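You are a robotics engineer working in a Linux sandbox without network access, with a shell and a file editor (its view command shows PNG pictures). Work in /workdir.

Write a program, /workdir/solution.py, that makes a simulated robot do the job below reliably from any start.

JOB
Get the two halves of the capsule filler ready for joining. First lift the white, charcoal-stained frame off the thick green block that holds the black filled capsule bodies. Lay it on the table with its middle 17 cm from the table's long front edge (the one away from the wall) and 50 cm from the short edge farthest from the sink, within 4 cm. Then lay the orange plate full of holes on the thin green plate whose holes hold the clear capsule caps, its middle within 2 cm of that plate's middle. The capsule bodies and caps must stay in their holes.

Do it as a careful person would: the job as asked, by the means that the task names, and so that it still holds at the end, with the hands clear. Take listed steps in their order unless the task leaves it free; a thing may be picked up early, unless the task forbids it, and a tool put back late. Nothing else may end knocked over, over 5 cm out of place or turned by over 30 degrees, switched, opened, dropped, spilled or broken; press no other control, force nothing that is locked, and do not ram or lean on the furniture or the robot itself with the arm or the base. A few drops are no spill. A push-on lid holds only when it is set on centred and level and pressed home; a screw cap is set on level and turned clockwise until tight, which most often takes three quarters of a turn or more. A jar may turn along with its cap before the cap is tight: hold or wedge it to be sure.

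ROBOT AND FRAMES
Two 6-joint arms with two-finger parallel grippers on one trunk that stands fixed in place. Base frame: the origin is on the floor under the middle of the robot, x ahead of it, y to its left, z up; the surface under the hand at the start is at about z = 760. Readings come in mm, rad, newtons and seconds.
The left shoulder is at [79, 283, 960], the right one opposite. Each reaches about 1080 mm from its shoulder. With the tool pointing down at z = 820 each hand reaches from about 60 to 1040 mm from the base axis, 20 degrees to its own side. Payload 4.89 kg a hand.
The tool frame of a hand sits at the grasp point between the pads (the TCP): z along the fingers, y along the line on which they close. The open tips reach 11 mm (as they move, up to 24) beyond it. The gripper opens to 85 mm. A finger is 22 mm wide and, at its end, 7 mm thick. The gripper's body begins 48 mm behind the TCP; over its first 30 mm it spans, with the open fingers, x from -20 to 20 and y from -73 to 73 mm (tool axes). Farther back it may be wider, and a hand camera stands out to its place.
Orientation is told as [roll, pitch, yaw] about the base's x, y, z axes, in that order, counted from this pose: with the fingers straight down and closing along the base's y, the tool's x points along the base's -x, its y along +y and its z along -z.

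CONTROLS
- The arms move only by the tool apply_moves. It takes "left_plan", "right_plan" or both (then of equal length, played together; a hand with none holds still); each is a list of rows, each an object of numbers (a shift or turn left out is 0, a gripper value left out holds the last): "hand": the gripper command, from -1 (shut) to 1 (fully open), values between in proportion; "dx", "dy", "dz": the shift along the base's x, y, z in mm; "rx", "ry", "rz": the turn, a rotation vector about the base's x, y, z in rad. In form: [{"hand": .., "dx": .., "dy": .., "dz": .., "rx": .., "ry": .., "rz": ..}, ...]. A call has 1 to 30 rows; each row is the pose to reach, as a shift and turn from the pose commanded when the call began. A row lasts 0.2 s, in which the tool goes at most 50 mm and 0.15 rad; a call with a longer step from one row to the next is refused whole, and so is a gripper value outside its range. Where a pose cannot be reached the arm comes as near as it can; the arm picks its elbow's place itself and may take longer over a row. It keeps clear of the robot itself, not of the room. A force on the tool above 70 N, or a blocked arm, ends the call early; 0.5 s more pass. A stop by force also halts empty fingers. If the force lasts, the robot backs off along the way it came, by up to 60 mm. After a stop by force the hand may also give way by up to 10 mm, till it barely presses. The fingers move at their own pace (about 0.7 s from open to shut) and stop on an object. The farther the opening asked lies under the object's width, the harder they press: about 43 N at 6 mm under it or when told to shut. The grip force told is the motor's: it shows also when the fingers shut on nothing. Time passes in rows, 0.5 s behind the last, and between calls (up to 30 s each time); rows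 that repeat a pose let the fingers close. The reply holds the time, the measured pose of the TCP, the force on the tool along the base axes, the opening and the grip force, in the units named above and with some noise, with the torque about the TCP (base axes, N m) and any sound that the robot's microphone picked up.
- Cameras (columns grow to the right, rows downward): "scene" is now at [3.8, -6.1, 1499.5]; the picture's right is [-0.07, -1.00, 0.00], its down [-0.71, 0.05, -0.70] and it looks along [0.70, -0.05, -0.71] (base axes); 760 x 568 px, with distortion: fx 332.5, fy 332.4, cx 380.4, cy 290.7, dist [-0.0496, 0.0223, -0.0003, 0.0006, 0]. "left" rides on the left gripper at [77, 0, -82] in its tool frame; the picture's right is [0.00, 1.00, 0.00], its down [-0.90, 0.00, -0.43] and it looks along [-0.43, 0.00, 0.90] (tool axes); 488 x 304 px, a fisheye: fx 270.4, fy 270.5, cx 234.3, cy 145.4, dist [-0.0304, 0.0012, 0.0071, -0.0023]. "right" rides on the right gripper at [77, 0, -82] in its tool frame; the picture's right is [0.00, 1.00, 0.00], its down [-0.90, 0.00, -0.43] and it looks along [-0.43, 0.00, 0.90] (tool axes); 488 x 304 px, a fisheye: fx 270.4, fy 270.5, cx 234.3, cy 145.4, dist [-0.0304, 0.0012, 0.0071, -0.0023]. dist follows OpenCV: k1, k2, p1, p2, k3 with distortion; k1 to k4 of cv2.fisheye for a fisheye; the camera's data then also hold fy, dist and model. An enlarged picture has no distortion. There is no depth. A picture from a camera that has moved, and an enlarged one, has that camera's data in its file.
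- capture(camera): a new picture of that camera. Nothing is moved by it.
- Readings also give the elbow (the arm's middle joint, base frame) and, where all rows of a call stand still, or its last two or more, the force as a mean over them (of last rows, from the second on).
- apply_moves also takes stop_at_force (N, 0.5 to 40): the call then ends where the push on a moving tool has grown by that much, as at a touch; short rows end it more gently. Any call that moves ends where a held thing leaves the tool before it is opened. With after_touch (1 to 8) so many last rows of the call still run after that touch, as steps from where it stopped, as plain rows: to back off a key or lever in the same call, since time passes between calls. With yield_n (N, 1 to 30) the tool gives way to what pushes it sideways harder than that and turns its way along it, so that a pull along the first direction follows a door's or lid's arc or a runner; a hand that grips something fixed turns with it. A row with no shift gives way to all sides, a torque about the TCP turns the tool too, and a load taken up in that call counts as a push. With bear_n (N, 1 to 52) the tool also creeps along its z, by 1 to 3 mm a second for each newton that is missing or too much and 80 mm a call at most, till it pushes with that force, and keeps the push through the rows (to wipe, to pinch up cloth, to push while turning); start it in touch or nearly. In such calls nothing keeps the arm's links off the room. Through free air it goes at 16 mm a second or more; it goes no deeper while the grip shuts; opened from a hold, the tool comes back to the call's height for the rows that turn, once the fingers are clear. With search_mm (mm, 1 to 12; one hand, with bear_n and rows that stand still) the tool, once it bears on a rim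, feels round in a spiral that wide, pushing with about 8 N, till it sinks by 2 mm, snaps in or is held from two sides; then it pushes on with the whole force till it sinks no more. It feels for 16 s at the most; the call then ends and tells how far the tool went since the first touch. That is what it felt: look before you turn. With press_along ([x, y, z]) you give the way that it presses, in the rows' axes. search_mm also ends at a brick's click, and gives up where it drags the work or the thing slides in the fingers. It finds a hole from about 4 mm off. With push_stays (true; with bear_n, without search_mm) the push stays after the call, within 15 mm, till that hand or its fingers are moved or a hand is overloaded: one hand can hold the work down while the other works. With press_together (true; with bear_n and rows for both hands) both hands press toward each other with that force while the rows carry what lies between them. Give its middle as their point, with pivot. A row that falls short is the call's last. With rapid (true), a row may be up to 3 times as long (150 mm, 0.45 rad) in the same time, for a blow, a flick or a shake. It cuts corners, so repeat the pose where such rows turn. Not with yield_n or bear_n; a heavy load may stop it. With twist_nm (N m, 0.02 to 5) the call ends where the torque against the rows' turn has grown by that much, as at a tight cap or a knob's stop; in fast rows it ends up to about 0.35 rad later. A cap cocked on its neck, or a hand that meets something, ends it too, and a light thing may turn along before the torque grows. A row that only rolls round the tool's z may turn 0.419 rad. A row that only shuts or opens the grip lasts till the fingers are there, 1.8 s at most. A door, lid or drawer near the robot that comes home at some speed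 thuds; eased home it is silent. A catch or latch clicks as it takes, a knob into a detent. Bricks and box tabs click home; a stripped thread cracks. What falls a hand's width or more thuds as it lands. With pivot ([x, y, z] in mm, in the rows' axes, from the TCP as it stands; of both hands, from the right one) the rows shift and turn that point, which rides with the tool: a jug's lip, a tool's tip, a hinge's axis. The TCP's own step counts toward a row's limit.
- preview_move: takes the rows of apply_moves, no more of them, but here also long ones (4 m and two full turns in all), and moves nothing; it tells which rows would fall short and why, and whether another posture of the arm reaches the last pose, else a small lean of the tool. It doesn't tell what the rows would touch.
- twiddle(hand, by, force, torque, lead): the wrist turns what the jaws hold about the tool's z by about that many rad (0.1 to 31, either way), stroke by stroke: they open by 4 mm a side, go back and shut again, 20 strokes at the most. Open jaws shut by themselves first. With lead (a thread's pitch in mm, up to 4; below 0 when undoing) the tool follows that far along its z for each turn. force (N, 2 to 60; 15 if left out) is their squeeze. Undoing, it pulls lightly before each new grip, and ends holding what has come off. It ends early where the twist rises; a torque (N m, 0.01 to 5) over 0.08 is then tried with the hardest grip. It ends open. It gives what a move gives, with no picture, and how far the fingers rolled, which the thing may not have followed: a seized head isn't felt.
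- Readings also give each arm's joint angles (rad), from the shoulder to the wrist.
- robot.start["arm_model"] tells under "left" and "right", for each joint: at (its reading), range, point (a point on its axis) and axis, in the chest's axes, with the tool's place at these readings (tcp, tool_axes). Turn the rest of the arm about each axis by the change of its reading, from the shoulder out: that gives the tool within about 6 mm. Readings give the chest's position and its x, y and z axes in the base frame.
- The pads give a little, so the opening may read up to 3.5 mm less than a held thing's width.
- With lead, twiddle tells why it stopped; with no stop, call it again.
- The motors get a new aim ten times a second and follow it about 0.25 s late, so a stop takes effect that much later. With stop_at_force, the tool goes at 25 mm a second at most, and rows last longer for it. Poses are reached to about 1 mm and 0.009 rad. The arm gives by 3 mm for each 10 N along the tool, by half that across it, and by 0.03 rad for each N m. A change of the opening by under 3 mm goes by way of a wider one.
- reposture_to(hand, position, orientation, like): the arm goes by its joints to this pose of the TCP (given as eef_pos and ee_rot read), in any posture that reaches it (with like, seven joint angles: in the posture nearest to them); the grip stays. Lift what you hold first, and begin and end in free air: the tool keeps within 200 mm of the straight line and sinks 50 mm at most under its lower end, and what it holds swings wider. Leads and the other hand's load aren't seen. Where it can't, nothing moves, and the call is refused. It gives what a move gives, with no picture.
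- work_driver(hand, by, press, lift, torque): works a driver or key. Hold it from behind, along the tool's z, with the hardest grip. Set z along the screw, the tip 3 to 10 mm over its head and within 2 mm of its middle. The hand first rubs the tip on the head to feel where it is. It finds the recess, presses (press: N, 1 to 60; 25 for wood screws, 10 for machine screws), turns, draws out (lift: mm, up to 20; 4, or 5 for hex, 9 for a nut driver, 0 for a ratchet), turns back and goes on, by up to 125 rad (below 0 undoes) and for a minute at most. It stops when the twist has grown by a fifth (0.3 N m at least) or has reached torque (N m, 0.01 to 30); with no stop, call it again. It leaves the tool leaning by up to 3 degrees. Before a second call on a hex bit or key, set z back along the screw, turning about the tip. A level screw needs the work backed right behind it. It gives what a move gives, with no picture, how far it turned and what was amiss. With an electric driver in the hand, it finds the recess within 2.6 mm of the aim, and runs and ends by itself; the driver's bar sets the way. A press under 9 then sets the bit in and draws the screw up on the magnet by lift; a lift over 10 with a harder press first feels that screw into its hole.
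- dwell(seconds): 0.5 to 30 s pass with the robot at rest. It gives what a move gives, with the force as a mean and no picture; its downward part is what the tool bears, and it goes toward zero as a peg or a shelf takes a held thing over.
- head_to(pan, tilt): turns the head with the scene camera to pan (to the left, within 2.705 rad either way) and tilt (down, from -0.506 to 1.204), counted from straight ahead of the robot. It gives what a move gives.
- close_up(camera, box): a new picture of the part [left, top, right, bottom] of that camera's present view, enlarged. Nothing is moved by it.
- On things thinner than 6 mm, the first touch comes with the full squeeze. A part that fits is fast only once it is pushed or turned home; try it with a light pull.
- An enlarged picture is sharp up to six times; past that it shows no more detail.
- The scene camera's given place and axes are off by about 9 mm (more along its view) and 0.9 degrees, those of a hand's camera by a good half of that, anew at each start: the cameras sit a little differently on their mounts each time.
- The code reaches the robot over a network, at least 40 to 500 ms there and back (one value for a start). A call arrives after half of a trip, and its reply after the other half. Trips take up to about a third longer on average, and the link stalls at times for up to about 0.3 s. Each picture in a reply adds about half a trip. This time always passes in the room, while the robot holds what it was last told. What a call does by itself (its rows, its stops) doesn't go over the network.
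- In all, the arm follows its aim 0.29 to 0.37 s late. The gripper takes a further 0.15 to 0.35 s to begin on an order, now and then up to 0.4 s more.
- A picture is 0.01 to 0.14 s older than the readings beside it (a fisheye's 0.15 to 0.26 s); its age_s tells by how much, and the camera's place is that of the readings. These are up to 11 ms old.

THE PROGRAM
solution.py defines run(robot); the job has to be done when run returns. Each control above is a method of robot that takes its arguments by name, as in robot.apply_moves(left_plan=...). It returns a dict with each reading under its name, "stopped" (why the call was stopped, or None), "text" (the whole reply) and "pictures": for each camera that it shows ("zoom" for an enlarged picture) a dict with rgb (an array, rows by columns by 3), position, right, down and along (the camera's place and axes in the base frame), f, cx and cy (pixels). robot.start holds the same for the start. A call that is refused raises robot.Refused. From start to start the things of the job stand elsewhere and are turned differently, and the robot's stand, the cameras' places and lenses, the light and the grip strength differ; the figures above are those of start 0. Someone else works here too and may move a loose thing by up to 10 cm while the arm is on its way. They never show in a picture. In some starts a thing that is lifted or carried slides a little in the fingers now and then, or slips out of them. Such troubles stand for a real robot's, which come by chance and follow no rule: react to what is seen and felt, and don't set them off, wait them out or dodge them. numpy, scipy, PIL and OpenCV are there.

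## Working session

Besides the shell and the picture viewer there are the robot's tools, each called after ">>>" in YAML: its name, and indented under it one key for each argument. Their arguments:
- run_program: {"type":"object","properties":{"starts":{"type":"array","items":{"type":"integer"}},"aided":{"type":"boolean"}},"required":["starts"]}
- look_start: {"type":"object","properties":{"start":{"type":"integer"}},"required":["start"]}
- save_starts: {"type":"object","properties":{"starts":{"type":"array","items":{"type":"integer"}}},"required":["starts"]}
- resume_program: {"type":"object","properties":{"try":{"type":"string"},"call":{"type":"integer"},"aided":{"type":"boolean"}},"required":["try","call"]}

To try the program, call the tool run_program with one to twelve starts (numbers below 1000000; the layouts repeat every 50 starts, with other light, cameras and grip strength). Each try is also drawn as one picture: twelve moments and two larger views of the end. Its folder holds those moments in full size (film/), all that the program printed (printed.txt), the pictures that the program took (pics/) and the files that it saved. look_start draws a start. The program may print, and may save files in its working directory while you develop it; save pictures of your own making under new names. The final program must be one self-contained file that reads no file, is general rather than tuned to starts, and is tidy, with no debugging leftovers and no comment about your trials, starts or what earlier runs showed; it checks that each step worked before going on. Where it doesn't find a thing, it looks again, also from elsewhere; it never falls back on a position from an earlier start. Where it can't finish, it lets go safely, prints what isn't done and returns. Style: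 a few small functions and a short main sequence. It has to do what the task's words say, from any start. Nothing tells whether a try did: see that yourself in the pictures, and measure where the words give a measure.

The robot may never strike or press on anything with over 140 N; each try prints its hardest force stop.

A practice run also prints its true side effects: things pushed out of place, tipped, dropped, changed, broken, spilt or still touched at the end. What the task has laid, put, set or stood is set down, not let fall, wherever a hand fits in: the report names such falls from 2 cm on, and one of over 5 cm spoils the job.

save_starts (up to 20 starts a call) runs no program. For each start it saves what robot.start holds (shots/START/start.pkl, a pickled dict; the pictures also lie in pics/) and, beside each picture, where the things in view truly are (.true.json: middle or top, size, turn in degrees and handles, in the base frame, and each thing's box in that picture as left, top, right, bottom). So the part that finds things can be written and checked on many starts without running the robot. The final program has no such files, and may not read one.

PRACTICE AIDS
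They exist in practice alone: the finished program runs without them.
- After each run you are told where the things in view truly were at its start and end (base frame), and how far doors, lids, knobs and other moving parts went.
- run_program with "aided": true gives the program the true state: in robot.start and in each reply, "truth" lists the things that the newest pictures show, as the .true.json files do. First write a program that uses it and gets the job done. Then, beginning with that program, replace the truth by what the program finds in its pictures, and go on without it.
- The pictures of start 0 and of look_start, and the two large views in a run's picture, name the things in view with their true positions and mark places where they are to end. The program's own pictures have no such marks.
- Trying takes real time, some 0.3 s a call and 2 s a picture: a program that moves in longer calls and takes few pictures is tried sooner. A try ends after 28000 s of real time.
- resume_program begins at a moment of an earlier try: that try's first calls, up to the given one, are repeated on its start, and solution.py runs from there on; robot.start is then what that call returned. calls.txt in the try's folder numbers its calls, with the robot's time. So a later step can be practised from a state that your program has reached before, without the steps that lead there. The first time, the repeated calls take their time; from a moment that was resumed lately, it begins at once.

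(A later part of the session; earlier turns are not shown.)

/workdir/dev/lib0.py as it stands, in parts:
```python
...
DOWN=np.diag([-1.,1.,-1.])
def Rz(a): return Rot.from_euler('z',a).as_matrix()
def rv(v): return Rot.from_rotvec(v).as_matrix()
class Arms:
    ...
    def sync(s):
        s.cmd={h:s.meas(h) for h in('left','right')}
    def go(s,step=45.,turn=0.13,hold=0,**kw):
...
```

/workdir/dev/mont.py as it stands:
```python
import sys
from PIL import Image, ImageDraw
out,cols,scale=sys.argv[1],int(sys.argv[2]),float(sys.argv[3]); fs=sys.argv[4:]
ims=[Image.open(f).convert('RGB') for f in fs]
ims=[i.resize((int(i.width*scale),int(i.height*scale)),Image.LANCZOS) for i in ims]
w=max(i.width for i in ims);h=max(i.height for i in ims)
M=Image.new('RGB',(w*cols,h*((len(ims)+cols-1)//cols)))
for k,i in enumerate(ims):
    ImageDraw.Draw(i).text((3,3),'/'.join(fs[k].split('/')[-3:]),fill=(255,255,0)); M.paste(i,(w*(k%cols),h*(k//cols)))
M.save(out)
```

View /workdir/dev/a.png

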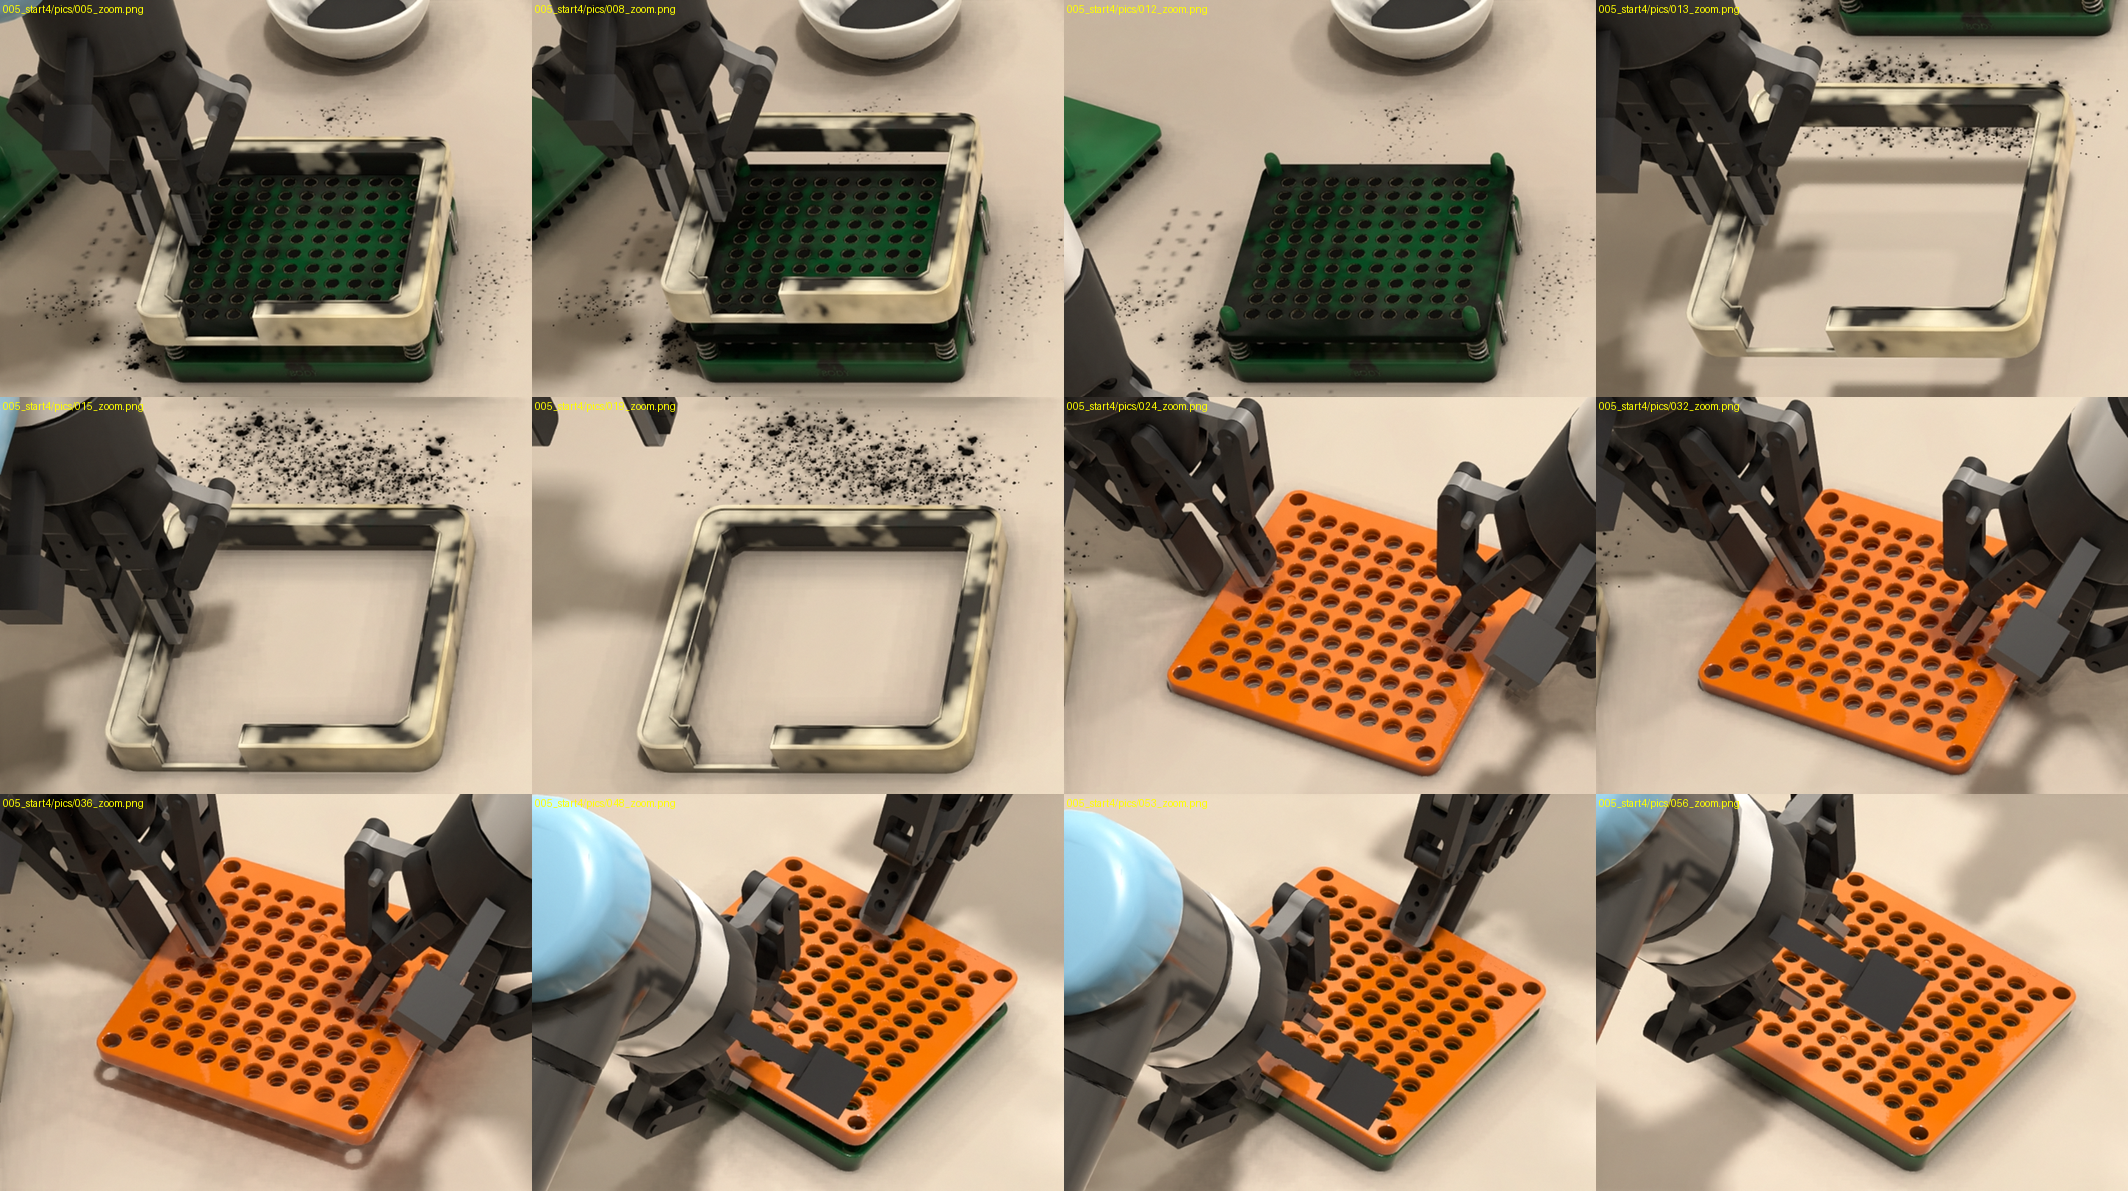

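View /workdir/dev/a.png

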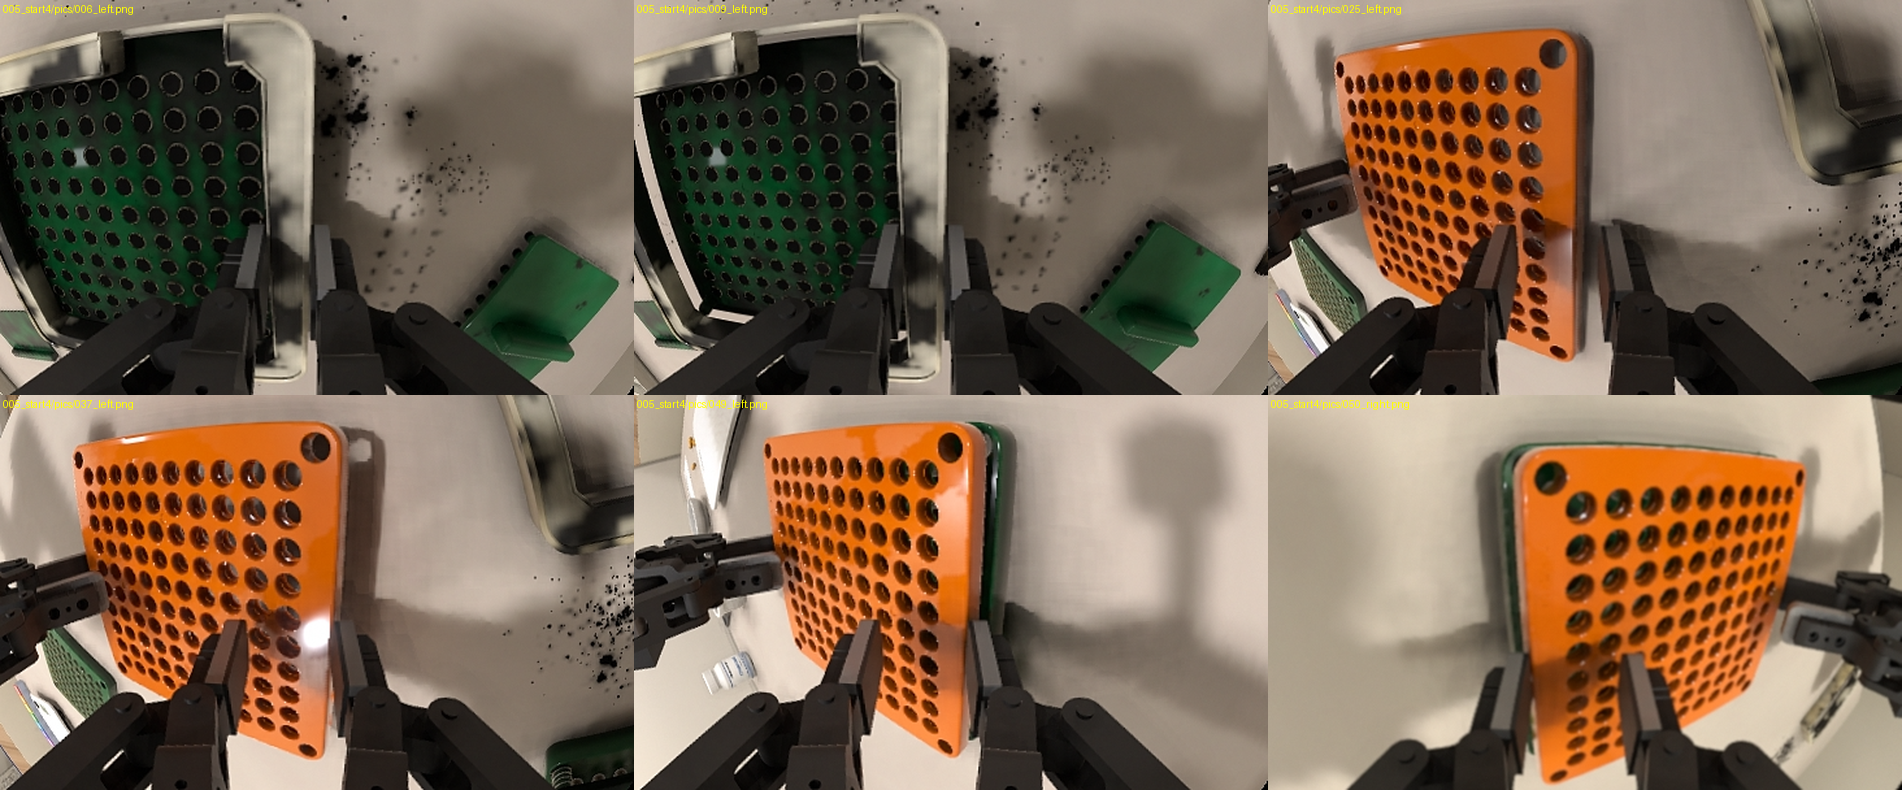

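```bash
cd /workdir; cat > dev/reach.py <<'E'
import json,sys
sys.path.insert(0,'dev')
from lib0 import *
def tip(w): return 11+np.sqrt(57.5**2-(w/2-5.5)**2)-44
def side(h,C,psi,al,gap=0,w=30,off=0):
    s=1 if h=='left' else -1
    R=Rz(psi)@rv([-s*al,0,0])@DOWN
    P=np.array(C)+Rz(psi)@[off,s*(76.3+gap),0]
    return P-R@[0,s*w/2,tip(w)],R
def ik(h,p,R):
    s=1 if h=='left' else -1
    W=p-242.1*R[:,2]-[60,420*s,960]
    r=np.hypot(*W[:2]); ph=np.arctan2(W[1],W[0])+s*np.arcsin(134/r)
    v=np.array([-np.sin(ph),np.cos(ph),0]); a=np.cross(R[:,2],v);a/=np.linalg.norm(a)
    w1=W-100*a+s*134*v
    return np.linalg.norm(w1),w1[2]+960
if __name__=='__main__':
  print(ik('right',np.array([870.8, 14.2, 889.0]),Rot.from_euler('xyz',[0,-.047,0]).as_matrix()@DOWN))
  for s in range(30):
    T={}
    for c in('scene','left','right'):
        for t in json.load(open(f'shots/{s}/pics/000_{c}.true.json'))['things']: T[t['name']]=t
    o=f'{s:2d}'
    for n,z in(('middle plate',765),('capping plate',777)):
        if n not in T: continue
        t=T[n];C=np.array(t['centre']);C[2]=z;o+=f' || {C[:2]}'
        for k in(0,1):
            psi=(t['yaw']+(75 if z==765 else 45))%90-(75 if z==765 else 45)+90*k
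            o+=f' psi{psi:4.0f}:'
            for h in('left','right'):
                r=[(al,)+ik(h,*side(h,C,np.radians(psi),np.radians(al))) for al in(25,30,35,40,45,50)]
                ok=[x for x in r if x[1]<806]
                o+=f' {ok[0][0]:4d}' if ok else f' !{r[-1][1]-806:3.0f}'
    print(o)
E
python3 dev/reach.py
```

```text
(np.float64(817.0337107595562), np.float64(1126.4182116923844))
 0 || [893.  15.] psi -42: !140   25 psi  48:   25 !173 || [ 693. -268.] psi  22:   25   25 psi 112:   25   25
 1 || [831.  13.] psi   4:   25   25 psi  94:   25 !257 || [ 671. -347.] psi -32: ! 11   25 psi  58:   25   25
 2 || [683.  16.] psi  -3:   25   25 psi  87:   25 !108
 3 || [724. -31.] psi  -3:   25   25 psi  87:   25 !127 || [ 710. -227.] psi  12:   25   25 psi 102:   25   25
 4 || [659.  72.] psi -23:   25   25 psi  67:   25   25 || [ 733. -219.] psi -42: ! 55   25 psi  48:   25   25
 5 || [711.  55.] psi   5:   25   25 psi  95:   25 !168 || [ 704. -345.] psi  -5:   25   25 psi  85:   25   25
 6 || [866.  -4.] psi  -7:   25   25 psi  83:   25 !262 || [ 810. -383.] psi  23:   35   25 psi 113: !127 !130
 7 || [781.   7.] psi -27:   25   25 psi  63:   25 !123 || [ 842. -218.] psi  19:   25   25 psi 109:   40 !201
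 8 || [ 955. -105.] psi -75: !361   25 psi  15:   30 ! 59 || [ 677. -102.] psi -23:   25   25 psi  67:   25   25
 9 || [732.  47.] psi -49:   25   25 psi  41:   25   25 || [ 786. -313.] psi  -8:   40   25 psi  82:   25 !120
10 || [646. -50.] psi -14:   25   25 psi  76:   25   25 || [ 703. -401.] psi -34: ! 79   25 psi  56:   25   25
11 || [756.  48.] psi -35:   25   25 psi  55:   25 ! 79 || [ 803. -176.] psi -27: ! 24   25 psi  63:   25 !111
12 || [673.  32.] psi  -2:   25   25 psi  88:   25 !108 || [ 889. -124.] psi -33: !122   25 psi  57:   25 !183
13 || [880. -86.] psi -46: !168   25 psi  44:   25 !127 || [ 682. -350.] psi  -4:   25   25 psi  86:   25   25
14 || [576.   7.] psi  11:   25   25 psi 101:   25   25 || [ 797. -208.] psi -22: !  4   25 psi  68:   25 !115
15 || [725.  51.] psi -15:   25   25 psi  75:   25 !126 || [ 928. -298.] psi -32: !213   25 psi  58:   45 !218
16 || [620. -26.] psi -22:   25   25 psi  68:   25   25 || [ 575. -300.] psi  41:   25   25 psi 131: ! 38   25
17 || [838.  67.] psi -47: !100   25 psi  43:   25 !108 || [ 686. -168.] psi -21:   25   25 psi  69:   25   25
18 || [736. -30.] psi   8:   25   25 psi  98:   25 !159 || [ 833. -295.] psi  28:   25   25 psi 118: ! 85 !164
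19 || [654. -65.] psi -29:   25   25 psi  61:   25   25 || [ 722. -344.] psi -37: ! 78   25 psi  53:   25   25
20 || [584. -71.] psi -47:   25   25 psi  43:   25   25 || [ 903. -366.] psi  27: ! 19 ! 95 psi 117: !180 !219
21 || [629.  24.] psi  14:   25   25 psi 104:   25   25 || [ 845. -273.] psi  21:   25   25 psi 111: ! 46 !188
22 || [807.  42.] psi -17:   25   25 psi  73:   25 !193 || [ 673. -198.] psi -43:   25   25 psi  47:   25   25
23 || [ 830. -150.] psi   8:   25   25 psi  98:   25 !206 || [ 669. -353.] psi -25:   30   25 psi  65:   25   25
24 || [802.  31.] psi -55: !104   25 psi  35:   25   25 || [ 865. -200.] psi -21: ! 60   25 psi  69:   25 !186
25 || [637. -10.] psi -72:   25   25 psi  18:   25   25 || [ 696. -308.] psi -34: ! 21   25 psi  56:   25   25
26 || [636.  12.] psi -58:   25   25 psi  32:   25   25 || [ 810. -248.] psi -23: ! 38   25 psi  67:   25 !123
27 || [611.  -1.] psi -75:   25   25 psi  15:   25   25 || [ 834. -296.] psi  -8: ! 15   25 psi  82:   30 !169
28 || [591. -38.] psi -63:   25   25 psi  27:   25   25 || [ 734. -367.] psi  -8:   35   25 psi  82:   30   25
29 || [706.  47.] psi -52:   25   25 psi  38:   25   25
```

```bash
cd /workdir; cat dev/lib0.py > solution.py; cat >> solution.py <<'E'
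def tip(w): return 11+np.sqrt(57.5**2-(w/2-5.5)**2)-44
def show(tag,r,hs=('left','right')):
    print(tag,r['t'],*[f"\n   {h} {r[h+'_eef_pos']} {r[h+'_ee_rot']} F{r[h+'_force']} T{r[h+'_wrist_torque']} w{r[h+'_gripper_width']} {r[h+'_finger_force']}" for h in hs])
    for l in r['text'].split('\n'):
        if not l.startswith(('left_','right_','t:','chest','head','left joints','right joints')): print('   >',l)
def zoom(robot,P,half=50):
    c=robot.start['pictures']['scene']; d=np.array(P)-c['position']
    u=c['cx']+c['f']*(d@c['right'])/(d@c['along']); v=c['cy']+c['f']*(d@c['down'])/(d@c['along'])
    return robot.close_up(camera='scene',box=[int(u-half),int(v-half*.75),int(u+half),int(v+half*.75)])
def side(h,C,psi,al,be,gap,w=40):
    s=1 if h=='left' else -1
    al,be=np.radians([al,be])
    R=Rz(psi)@rv([0,-be,0])@rv([-s*al,0,0])@DOWN
    P=np.array(C)+Rz(psi)@[0,s*(76.3+gap),0]
    low=(R@[11,s*(w/2+7),tip(w)])[2]
    p=P-R@[6*np.sin(be)*2,s*w/2,tip(w)]; p[2]=C[2]-low
    return p,R,w
def tr(r):
    for t in r.get('truth',[]):
        if t['name'] in('middle plate','capping plate'): print('    ',t['name'],t['centre'],t['yaw'],t['tilt'],t['foot_top_z'])
    print('     caps',[t['foot_top_z'] for t in r.get('truth',[]) if t['name']=='capsule cap'][:8])
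    return {t['name']:t for t in r['truth']}
def draw(robot,A,C,yaw,shift,top):
    shift=np.array(shift,float);d=shift/np.linalg.norm(shift)
    l=Rz(np.radians(yaw)).T@d; k=np.argmax(abs(l)); P=C+d*(71/abs(l[k])); P[2]=top+tip(0)
    a=np.radians((yaw+(90 if k==0 else 0)+90)%180-90); R=Rz(a)@DOWN
    h=('right',)
    show('above',A.go(right=(P+[0,0,70],R,0)),h); A.sync()
    show('above',A.go(right=(P+[0,0,8],R,0)),h); A.sync()
    show('touch',A.go(right=(P+[0,0,-3],R,0),step=2,hold=3),h)
    show('draw',A.go(right=(P+shift+[0,0,-3],R,0),step=6,hold=3),h)
    tr(zoom(robot,C+shift))
    show('up',A.go(right=(P+shift+[0,0,100],R,0)),h)
    return tr(zoom(robot,C+shift))
def carry(robot,A,O,psi,G,psi2,a0,a1,be,zs):
    both=lambda C,psi,gap,f=0:{h:side(h,C,psi,a0[i]+f*(a1[i]-a0[i]),be[i],gap) for i,h in enumerate(('left','right'))}
    show('above',A.go(**both(O+[0,0,70],psi,10)));A.sync()
    show('near',A.go(**both(O+[0,0,12],psi,10)));A.sync()
    show('down',A.go(**both(O,psi,10),stop_at_force=5))
    for gap in(0,-7.5):
        show(f'gap{gap}',A.go(**both(O,psi,gap),step=3,hold=3))
    show('lift',A.go(**both(O*[1,1,0]+[0,0,788],psi,gap),step=5,hold=3))
    tr(zoom(robot,O)); robot.capture(camera='left')
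    O=O.copy();G=G.copy();G[2]=O[2]=788
    for f in np.linspace(0,1,9)[1:]:
        r=A.go(**both(O+(G-O)*f,psi+(psi2-psi)*f,gap,f),step=10,hold=3)
        if f in(.5,1): show('carry',r)
    tr(zoom(robot,G)); robot.capture(camera='left');robot.capture(camera='right')
    for z in zs:
        G[2]=z
        show('set',A.go(**both(G,psi2,gap,1),step=2,hold=3))
        tr(zoom(robot,G))
    show('part',A.go(**both(G,psi2,12,1),step=4))
    show('up',A.go(**both(G+[0,0,100],psi2,32,1)))
    return tr(zoom(robot,G))
def run(robot):
    A=Arms(robot)
    T={t['name']:t for t in robot.start['truth']}
    o=T['middle plate'];g=T['capping plate']
    o=draw(robot,A,np.array(o['centre']),o['yaw'],[-100,-20,0],769)['middle plate']
    g=draw(robot,A,np.array(g['centre']),g['yaw'],[-25,20,0],772)['capping plate']
    O=np.array(o['centre']);G=np.array(g['centre']);O[2]=761.5
    psi=np.radians((o['yaw']+30)%90-30); psi2=np.radians((g['yaw']+10)%90-10)
    o=carry(robot,A,O,psi,G,psi2-0.3,(15,15),(45,15),(20,30),(779,777))['middle plate']
    O=np.array(o['centre']);O[2]=o['foot_top_z'][0]+1.5
    psi=np.radians((o['yaw']+10)%90-10)
    carry(robot,A,O,psi,G,psi2,(30,15),(30,15),(30,30),(777,774))
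E
```

```text
(no output)
```

>>> run_program:
  starts: [24]
  aided: true

```text
start 24: the program crashed; ended at 30 s after 14 calls; force stops 0; side effects: none; picture: runs/006_start24/film.png
truly, at the start (base frame, mm): powder guard frame middle [860.0, 300.0, 802.0], turned -90.0 degrees; work table top [880.0, 0.0, 760.0], turned -90.0 degrees; middle plate middle [802.0, 31.0, 764.0], turned 35.0 degrees; capping plate face top [865.0, -200.0, 772.0], turned 159.0 degrees; sprung hole plate middle [860.0, 300.0, 793.0], slid to -0.0 (shut 0.0, open 14.0); body plate middle [860.0, 300.0, 784.0], turned -90.0 degrees; pin tamper middle [965.0, 545.0, 779.0], turned -114.0 degrees; capping plate middle [865.0, -200.0, 766.0], turned 159.0 degrees
truly, at the end (base frame, mm): powder guard frame middle [860.0, 300.0, 802.0], turned -90.0 degrees; work table top [880.0, 0.0, 760.0], turned -90.0 degrees; middle plate middle [703.0, 11.0, 764.0], turned 35.0 degrees; capping plate face top [843.0, -179.0, 772.0], turned 160.0 degrees; capsule cap middle [795.0, -140.0, 770.0], turned -98.0 degrees; capsule cap middle [799.0, -128.0, 770.0], turned -47.0 degrees; capsule cap middle [790.0, -153.0, 770.0], turned 129.0 degrees; capsule cap middle [807.0, -145.0, 770.0], turned -134.0 degrees; capsule cap middle [804.0, -116.0, 770.0], turned -121.0 degrees; capsule cap middle [811.0, -133.0, 770.0], turned -22.0 degrees; capsule cap middle [803.0, -157.0, 770.0], turned -13.0 degrees; capsule cap middle [786.0, -165.0, 770.0], turned 148.0 degrees; capsule cap middle [816.0, -121.0, 770.0], turned 72.0 degrees; capsule cap middle [808.0, -104.0, 770.0], turned 48.0 degrees; capsule cap middle [798.0, -170.0, 770.0], turned -32.0 degrees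; capsule cap middle [819.0, -149.0, 770.0], turned -72.0 degrees
truly, parts that move: sprung hole plate slides from 0 (shut) to 14 (open) mm: -0 at the start, -0 to -0 on the way, -0 at the end; kitchen scale tare button slides from 0 (shut) to 2 (open) mm: -0 at the start, -0 to -0 on the way, -0 at the end
above 2.7 
   right [724.8, 15.3, 863.5] [0.0, 0.0, -0.962] F[0.8, -0.3, -0.5] T[-0.02, 0.0, 0.0] w0.0 17.8
above 4.2 
   right [728.9, 18.3, 801.4] [-0.002, 0.0, -0.962] F[1.0, -0.4, 0.2] T[-0.01, 0.02, 0.01] w0.0 17.7
touch 7.0 
   right [725.2, 14.9, 792.9] [0.007, 0.002, -0.955] F[-1.5, 1.2, 7.8] T[-0.01, 0.01, 0.07] w0.0 15.0
draw 12.1 
   right [626.2, -4.5, 792.9] [0.007, 0.0, -0.956] F[2.7, 0.4, 7.1] T[0.0, -0.01, 0.0] w0.0 18.4
     middle plate [703.0, 11.0, 764.0] 35.0 0 [760.0, 769.0]
     capping plate [865.0, -200.0, 766.0] 159.0 0 [760.0, 772.0]
     caps []
up 14.4 
   right [624.9, -5.8, 892.9] [0.005, 0.002, -0.956] F[-0.8, -0.1, -0.2] T[-0.02, -0.04, -0.01] w0.0 17.9
     middle plate [703.0, 11.0, 764.0] 35.0 0 [760.0, 769.0]
     capping plate [865.0, -200.0, 766.0] 159.0 0 [760.0, 772.0]
     caps [[764.0, 776.0]]
above 19.4 
   right [805.2, -154.7, 865.3] [0.005, -0.002, 1.204] F[0.3, -0.3, 0.0] T[-0.05, -0.02, -0.01] w0.0 18.0
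above 20.9 
   right [804.6, -153.8, 805.1] [-0.003, 0.005, 1.211] F[0.1, -0.7, -0.3] T[-0.02, -0.04, 0.01] w0.0 17.8
touch 23.9 
   right [808.6, -152.7, 795.7] [-0.002, -0.001, 1.203] F[-0.9, -0.9, 6.2] T[-0.06, 0.06, -0.05] w0.0 14.6
draw 26.8 
   right [785.0, -133.5, 796.0] [-0.005, -0.002, 1.203] F[2.4, -1.4, 6.1] T[-0.06, -0.01, 0.02] w0.0 14.8
     middle plate [703.0, 11.0, 764.0] 35.0 0 [760.0, 769.0]
     caps [[764.0, 776.0], [764.0, 776.0], [764.0, 776.0], [764.0, 776.0], [764.0, 776.0], [764.0, 776.0], [764.0, 776.0], [764.0, 776.0]]
up 29.0 
   right [782.7, -133.7, 896.3] [-0.002, -0.004, 1.203] F[0.4, 1.1, -0.5] T[-0.01, -0.01, 0.01] w0.0 18.3
     middle plate [703.0, 11.0, 764.0] 35.0 0 [760.0, 769.0]
     caps [[764.0, 776.0], [764.0, 776.0], [764.0, 776.0], [764.0, 776.0], [764.0, 776.0], [764.0, 776.0], [764.0, 776.0], [764.0, 776.0]]
Traceback (most recent call last):
  File "solution.py", line 97, in run
    g=draw(robot,A,np.array(g['centre']),g['yaw'],[-25,20,0],772)['capping plate']
      ~~~~~~~~~~~~~~~~~~~~~~~~~~~~~~~~~~~~~~~~~~~~~~~~~~~~~~~~~~~^^^^^^^^^^^^^^^^^
KeyError: 'capping plate'
```

```bash
cd /workdir; sed -i "s/772)\['capping plate'\]/772)['capping plate face'];g['centre']=g['top']/" solution.py; cp solution.py dev/exp2.py
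```

```text
(no output)
```

>>> run_program:
  starts: [24]
  aided: true

```text
start 24: the program ran to its end; ended at 115 s after 66 calls; force stops 0; side effects: none; picture: runs/007_start24/film.png
truly, at the start (base frame, mm): powder guard frame middle [860.0, 300.0, 802.0], turned -90.0 degrees; work table top [880.0, 0.0, 760.0], turned -90.0 degrees; middle plate middle [802.0, 31.0, 764.0], turned 35.0 degrees; capping plate face top [865.0, -200.0, 772.0], turned 159.0 degrees; sprung hole plate middle [860.0, 300.0, 793.0], slid to -0.0 (shut 0.0, open 14.0); body plate middle [860.0, 300.0, 784.0], turned -90.0 degrees; pin tamper middle [965.0, 545.0, 779.0], turned -114.0 degrees; capping plate middle [865.0, -200.0, 766.0], turned 159.0 degrees
truly, at the end (base frame, mm): powder guard frame middle [860.0, 300.0, 802.0], turned -90.0 degrees; work table top [880.0, 0.0, 760.0], turned -90.0 degrees; middle plate middle [841.0, -181.0, 776.0], turned 69.0 degrees; capping plate face top [842.0, -182.0, 772.0], turned 159.0 degrees; capping plate middle [842.0, -182.0, 766.0], turned 159.0 degrees; ramekin middle [1070.0, -370.0, 783.0], turned -90.0 degrees; capsule shaker tray middle [1115.0, -90.0, 774.0], turned -86.0 degrees; lid middle [1250.0, -270.0, 850.0], turned -80.0 degrees; kitchen scale middle [890.0, -520.0, 769.0], turned -94.0 degrees; charcoal bottle middle [1250.0, -270.0, 808.0], turned -80.0 degrees; powder spreader middle [1015.0, 105.0, 764.0], turned -76.0 degrees; ink pad middle [1235.0, -420.0, 768.0], turned -90.0 degrees; capsule dish middle [1130.0, -520.0, 775.0], turned -90.0 degrees
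truly, parts that move: sprung hole plate slides from 0 (shut) to 14 (open) mm: -0 at the start, -0 to -0 on the way, -0 at the end; kitchen scale tare button slides from 0 (shut) to 2 (open) mm: -0 at the start, -0 to -0 on the way, -0 at the end
2.0] T[0.26, 0.36, 0.08] w43.0 6.9 
   right [883.4, -224.7, 809.3] [0.248, -0.526, 0.906] F[10.3, -8.6, -0.5] T[-0.2, -0.28, -0.1] w42.5 6.6
lift 86.2 
   left [783.1, -145.0, 822.2] [-0.503, -0.522, 0.897] F[-9.2, 7.2, -0.4] T[0.2, 0.25, 0.07] w42.7 5.7 
   right [883.5, -223.7, 819.2] [0.249, -0.525, 0.906] F[9.3, -6.8, 0.0] T[-0.17, -0.22, -0.08] w42.1 6.3
     middle plate [841.0, -180.0, 790.0] 51.0 1 [784.0, 796.0]
     capping plate [842.0, -180.0, 766.0] 159.0 0 [760.0, 772.0]
     caps [[764.0, 776.0], [764.0, 776.0], [764.0, 776.0]]
carry 95.5 
   left [778.2, -156.3, 821.8] [-0.497, -0.527, 1.045] F[-11.2, 6.7, -1.2] T[0.19, 0.33, 0.1] w43.1 7.3 
   right [889.7, -217.4, 820.4] [0.244, -0.522, 1.054] F[11.4, -5.5, -0.5] T[-0.16, -0.28, -0.06] w42.7 7.0
carry 103.0 
   left [776.6, -164.8, 821.9] [-0.497, -0.525, 1.192] F[-13.8, 5.9, -1.5] T[0.16, 0.38, 0.09] w43.1 7.7 
   right [895.2, -209.9, 821.0] [0.246, -0.526, 1.204] F[13.5, -5.2, -0.7] T[-0.16, -0.34, -0.1] w42.7 7.5
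     middle plate [842.0, -181.0, 791.0] 69.0 2 [785.0, 798.0]
     capping plate [842.0, -180.0, 766.0] 159.0 0 [760.0, 772.0]
     caps [[764.0, 776.0], [764.0, 776.0], [764.0, 776.0]]
set 107.6 
   left [776.7, -165.5, 811.4] [-0.497, -0.525, 1.192] F[-14.2, 5.7, -1.0] T[0.12, 0.38, 0.12] w43.1 7.1 
   right [895.2, -210.2, 810.4] [0.246, -0.527, 1.204] F[13.2, -4.7, -1.0] T[-0.14, -0.33, -0.1] w42.7 7.3
     middle plate [842.0, -182.0, 781.0] 69.0 2 [774.0, 787.0]
     capping plate [842.0, -180.0, 766.0] 159.0 0 [760.0, 772.0]
     caps []
set 110.3 
   left [776.3, -164.9, 810.7] [-0.499, -0.527, 1.193] F[-13.7, 6.4, 3.7] T[0.23, 0.41, 0.08] w43.1 6.5 
   right [894.9, -209.8, 808.0] [0.243, -0.529, 1.206] F[14.3, -4.0, 2.9] T[-0.1, -0.39, -0.07] w42.7 7.4
     middle plate [842.0, -181.0, 779.0] 69.0 1 [773.0, 785.0]
     capping plate [842.0, -180.0, 766.0] 159.0 0 [760.0, 772.0]
     caps []
part 113.0 
   left [762.8, -158.9, 809.4] [-0.519, -0.525, 1.201] F[-0.1, 0.7, 0.0] T[0.01, 0.01, -0.01] w40.4 0.0 
   right [909.1, -214.5, 804.8] [0.267, -0.525, 1.199] F[-0.7, 0.5, 0.1] T[-0.01, -0.02, -0.01] w40.1 0.0
up 114.6 
   left [742.5, -149.8, 907.1] [-0.519, -0.525, 1.201] F[0.4, -0.8, 0.0] T[-0.01, -0.02, 0.02] w40.4 0.0 
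   right [929.8, -222.2, 904.0] [0.265, -0.523, 1.197] F[0.3, -0.3, 0.2] T[0.0, -0.02, -0.01] w40.1 0.1
     middle plate [841.0, -181.0, 776.0] 69.0 0 [772.0, 781.0]
     capping plate [842.0, -182.0, 766.0] 159.0 0 [760.0, 772.0]
     caps []
```

```bash
cd /workdir; R=$(ls -d runs/* | tail -1); tail -n +30 $R/printed.txt | cut -c1-220; python3 dev/mont.py dev/a.png 4 0.7 $(ls $R/pics/*.png | tail -n +8)
```

```text
     caps [[764.0, 776.0], [764.0, 776.0], [764.0, 776.0], [764.0, 776.0], [764.0, 776.0], [764.0, 776.0], [764.0, 776.0], [764.0, 776.0]]
above 32.3 
   left [655.4, 67.6, 860.3] [-0.263, -0.349, 0.615] F[0.3, 0.6, 0.8] T[0.02, -0.04, 0.0] w40.5 0.1 
   right [738.5, -53.3, 862.8] [0.259, -0.522, 0.609] F[0.3, 0.8, 0.5] T[-0.02, -0.01, 0.01] w39.9 0.1
near 33.8 
   left [654.7, 68.7, 806.1] [-0.263, -0.348, 0.604] F[-0.5, -0.2, 0.7] T[0.0, 0.02, -0.02] w40.5 0.1 
   right [736.1, -50.7, 802.1] [0.258, -0.522, 0.611] F[0.3, -0.1, 0.2] T[0.03, -0.04, 0.02] w39.9 0.0
down 35.4 
   left [656.1, 68.1, 792.8] [-0.263, -0.347, 0.613] F[-0.4, 0.1, -0.5] T[0.01, 0.01, 0.0] w40.5 0.1 
   right [737.2, -52.8, 792.6] [0.265, -0.527, 0.616] F[0.4, -1.0, -0.3] T[-0.01, -0.01, -0.02] w39.9 0.1
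gap0 37.9 
   left [661.5, 60.7, 791.5] [-0.255, -0.351, 0.611] F[-0.5, -0.6, -0.1] T[-0.02, -0.04, 0.0] w40.5 0.1 
   right [732.5, -44.7, 792.8] [0.258, -0.522, 0.611] F[-0.2, 0.6, 0.7] T[0.02, -0.04, 0.02] w39.9 0.1
gap-7.5 40.1 
   left [665.0, 58.5, 791.0] [-0.241, -0.351, 0.609] F[-5.5, 9.6, 0.3] T[0.25, 0.16, 0.05] w42.9 5.9 
   right [730.6, -42.5, 792.4] [0.245, -0.522, 0.611] F[6.9, -10.2, -1.1] T[-0.22, -0.16, -0.08] w42.3 6.1
lift 43.0 
   left [664.4, 59.2, 818.2] [-0.243, -0.351, 0.609] F[-5.2, 8.5, -0.5] T[0.18, 0.13, 0.01] w42.5 5.5 
   right [730.3, -42.6, 818.4] [0.246, -0.52, 0.611] F[5.4, -8.1, -0.3] T[-0.22, -0.07, -0.03] w42.0 5.2
     middle plate [702.0, 12.0, 791.0] 35.0 0 [786.0, 796.0]
     capping plate [842.0, -180.0, 766.0] 159.0 0 [760.0, 772.0]
     caps []
carry 53.6 
   left [722.8, -39.7, 822.6] [-0.503, -0.351, 0.756] F[-8.1, 8.3, -2.0] T[0.28, 0.24, 0.05] w43.3 6.8 
   right [807.3, -135.0, 819.6] [0.251, -0.522, 0.756] F[8.7, -9.6, -1.4] T[-0.26, -0.24, -0.09] w42.4 6.2
carry 62.6 
   left [779.7, -138.5, 823.5] [-0.77, -0.352, 0.906] F[-9.0, 6.8, -0.8] T[0.19, 0.23, 0.08] w42.5 5.0 
   right [884.9, -224.4, 819.6] [0.246, -0.524, 0.902] F[8.4, -6.1, -1.6] T[-0.16, -0.22, -0.05] w42.1 5.5
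     middle plate [842.0, -180.0, 792.0] 52.0 0 [787.0, 797.0]
     capping plate [842.0, -180.0, 766.0] 159.0 0 [760.0, 772.0]
     caps [[764.0, 776.0], [764.0, 776.0], [764.0, 776.0], [764.0, 776.0], [764.0, 776.0], [764.0, 776.0], [764.0, 776.0], [764.0, 776.0]]
set 67.1 
   left [780.8, -137.2, 814.8] [-0.768, -0.353, 0.904] F[-8.7, 6.8, -0.8] T[0.24, 0.28, 0.04] w42.5 5.8 
   right [883.9, -225.2, 811.0] [0.248, -0.522, 0.901] F[8.5, -7.3, -0.3] T[-0.17, -0.23, -0.12] w42.5 6.1
     middle plate [842.0, -180.0, 783.0] 51.0 0 [778.0, 789.0]
     capping plate [842.0, -180.0, 766.0] 159.0 0 [760.0, 772.0]
     caps [[764.0, 776.0], [764.0, 776.0], [764.0, 776.0]]
set 69.5 
   left [780.7, -138.2, 813.0] [-0.766, -0.353, 0.902] F[-9.7, 8.3, -1.4] T[0.25, 0.33, 0.04] w43.0 6.1 
   right [883.8, -225.3, 807.8] [0.245, -0.524, 0.902] F[9.8, -7.2, 0.1] T[-0.16, -0.25, -0.05] w42.5 6.3
     middle plate [842.0, -181.0, 781.0] 51.0 1 [775.0, 787.0]
     capping plate [842.0, -180.0, 766.0] 159.0 0 [760.0, 772.0]
     caps [[764.0, 776.0], [764.0, 776.0], [764.0, 776.0]]
part 72.2 
   left [766.7, -128.4, 813.4] [-0.784, -0.353, 0.907] F[-0.2, -0.4, 0.0] T[0.02, 0.0, 0.03] w40.4 0.0 
   right [896.5, -233.6, 806.3] [0.262, -0.522, 0.899] F[-0.3, 0.6, 0.7] T[-0.02, 0.02, 0.01] w39.9 0.1
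up 73.9 
   left [751.1, -116.8, 915.1] [-0.786, -0.352, 0.907] F[0.7, -0.1, 0.0] T[0.02, 0.0, 0.0] w40.4 0.1 
   right [911.9, -247.0, 906.0] [0.26, -0.522, 0.899] F[-0.1, 0.4, 0.7] T[-0.02, 0.0, -0.02] w39.9 0.1
     middle plate [842.0, -180.0, 780.0] 52.0 0 [776.0, 785.0]
     capping plate [842.0, -180.0, 766.0] 159.0 0 [760.0, 772.0]
     caps [[764.0, 776.0], [764.0, 776.0], [764.0, 776.0]]
above 76.2 
   left [773.1, -137.1, 882.6] [-0.52, -0.53, 0.907] F[0.6, 0.2, 0.7] T[-0.03, 0.01, -0.02] w40.4 0.0 
   right [894.3, -231.4, 877.4] [0.26, -0.524, 0.899] F[0.1, 0.2, 0.3] T[-0.01, 0.01, -0.01] w39.9 0.1
near 77.7 
   left [772.8, -138.8, 821.8] [-0.522, -0.52, 0.909] F[0.4, -0.9, 0.4] T[-0.04, -0.01, 0.0] w40.4 0.0 
   right [894.6, -233.5, 821.6] [0.262, -0.523, 0.907] F[-0.4, 0.1, -0.1] T[0.01, 0.01, 0.01] w39.9 0.1
down 79.3 
   left [773.4, -137.6, 811.7] [-0.529, -0.523, 0.913] F[0.1, 0.6, -0.7] T[0.0, 0.02, 0.01] w40.4 0.1 
   right [894.5, -230.4, 806.6] [0.262, -0.522, 0.918] F[-0.5, 0.4, -0.6] T[-0.03, -0.04, -0.01] w39.9 0.0
gap0 81.7 
   left [781.2, -142.9, 812.5] [-0.522, -0.522, 0.904] F[-0.1, -0.1, 0.4] T[-0.02, 0.01, 0.0] w40.4 0.0 
   right [886.7, -224.2, 808.2] [0.26, -0.522, 0.908] F[-0.1, -0.1, -0.3] T[0.02, 0.0, 0.0] w39.9 0.0
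gap-7.5 84.0 
   left [783.6, -145.7, 812.4] [-0.502, -0.523, 0.897] F[-11.0, 8.9, 2.0] T[0.26, 0.36, 0.08] w43.0 6.9 
   right [883.4, -224.7, 809.3] [0.248, -0.526, 0.906] F[10.3, -8.6, -0.5] T[-0.2, -0.28, -0.1] w42.5 6.6
lift 86.2 
   left [783.1, -145.0, 822.2] [-0.503, -0.522, 0.897] F[-9.2, 7.2, -0.4] T[0.2, 0.25, 0.07] w42.7 5.7 
   right [883.5, -223.7, 819.2] [0.249, -0.525, 0.906] F[9.3, -6.8, 0.0] T[-0.17, -0.22, -0.08] w42.1 6.3
     middle plate [841.0, -180.0, 790.0] 51.0 1 [784.0, 796.0]
     capping plate [842.0, -180.0, 766.0] 159.0 0 [760.0, 772.0]
     caps [[764.0, 776.0], [764.0, 776.0], [764.0, 776.0]]
carry 95.5 
   left [778.2, -156.3, 821.8] [-0.497, -0.527, 1.045] F[-11.2, 6.7, -1.2] T[0.19, 0.33, 0.1] w43.1 7.3 
   right [889.7, -217.4, 820.4] [0.244, -0.522, 1.054] F[11.4, -5.5, -0.5] T[-0.16, -0.28, -0.06] w42.7 7.0
carry 103.0 
   left [776.6, -164.8, 821.9] [-0.497, -0.525, 1.192] F[-13.8, 5.9, -1.5] T[0.16, 0.38, 0.09] w43.1 7.7 
   right [895.2, -209.9, 821.0] [0.246, -0.526, 1.204] F[13.5, -5.2, -0.7] T[-0.16, -0.34, -0.1] w42.7 7.5
     middle plate [842.0, -181.0, 791.0] 69.0 2 [785.0, 798.0]
     capping plate [842.0, -180.0, 766.0] 159.0 0 [760.0, 772.0]
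     caps [[764.0, 776.0], [764.0, 776.0], [764.0, 776.0]]
set 107.6 
   left [776.7, -165.5, 811.4] [-0.497, -0.525, 1.192] F[-14.2, 5.7, -1.0] T[0.12, 0.38, 0.12] w43.1 7.1 
   right [895.2, -210.2, 810.4] [0.246, -0.527, 1.204] F[13.2, -4.7, -1.0] T[-0.14, -0.33, -0.1] w42.7 7.3
     middle plate [842.0, -182.0, 781.0] 69.0 2 [774.0, 787.0]
     capping plate [842.0, -180.0, 766.0] 159.0 0 [760.0, 772.0]
     caps []
set 110.3 
   left [776.3, -164.9, 810.7] [-0.499, -0.527, 1.193] F[-13.7, 6.4, 3.7] T[0.23, 0.41, 0.08] w43.1 6.5 
   right [894.9, -209.8, 808.0] [0.243, -0.529, 1.206] F[14.3, -4.0, 2.9] T[-0.1, -0.39, -0.07] w42.7 7.4
     middle plate [842.0, -181.0, 779.0] 69.0 1 [773.0, 785.0]
     capping plate [842.0, -180.0, 766.0] 159.0 0 [760.0, 772.0]
     caps []
part 113.0 
   left [762.8, -158.9, 809.4] [-0.519, -0.525, 1.201] F[-0.1, 0.7, 0.0] T[0.01, 0.01, -0.01] w40.4 0.0 
   right [909.1, -214.5, 804.8] [0.267, -0.525, 1.199] F[-0.7, 0.5, 0.1] T[-0.01, -0.02, -0.01] w40.1 0.0
up 114.6 
   left [742.5, -149.8, 907.1] [-0.519, -0.525, 1.201] F[0.4, -0.8, 0.0] T[-0.01, -0.02, 0.02] w40.4 0.0 
   right [929.8, -222.2, 904.0] [0.265, -0.523, 1.197] F[0.3, -0.3, 0.2] T[0.0, -0.02, -0.01] w40.1 0.1
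     middle plate [841.0, -181.0, 776.0] 69.0 0 [772.0, 781.0]
     capping plate [842.0, -182.0, 766.0] 159.0 0 [760.0, 772.0]
     caps []
```

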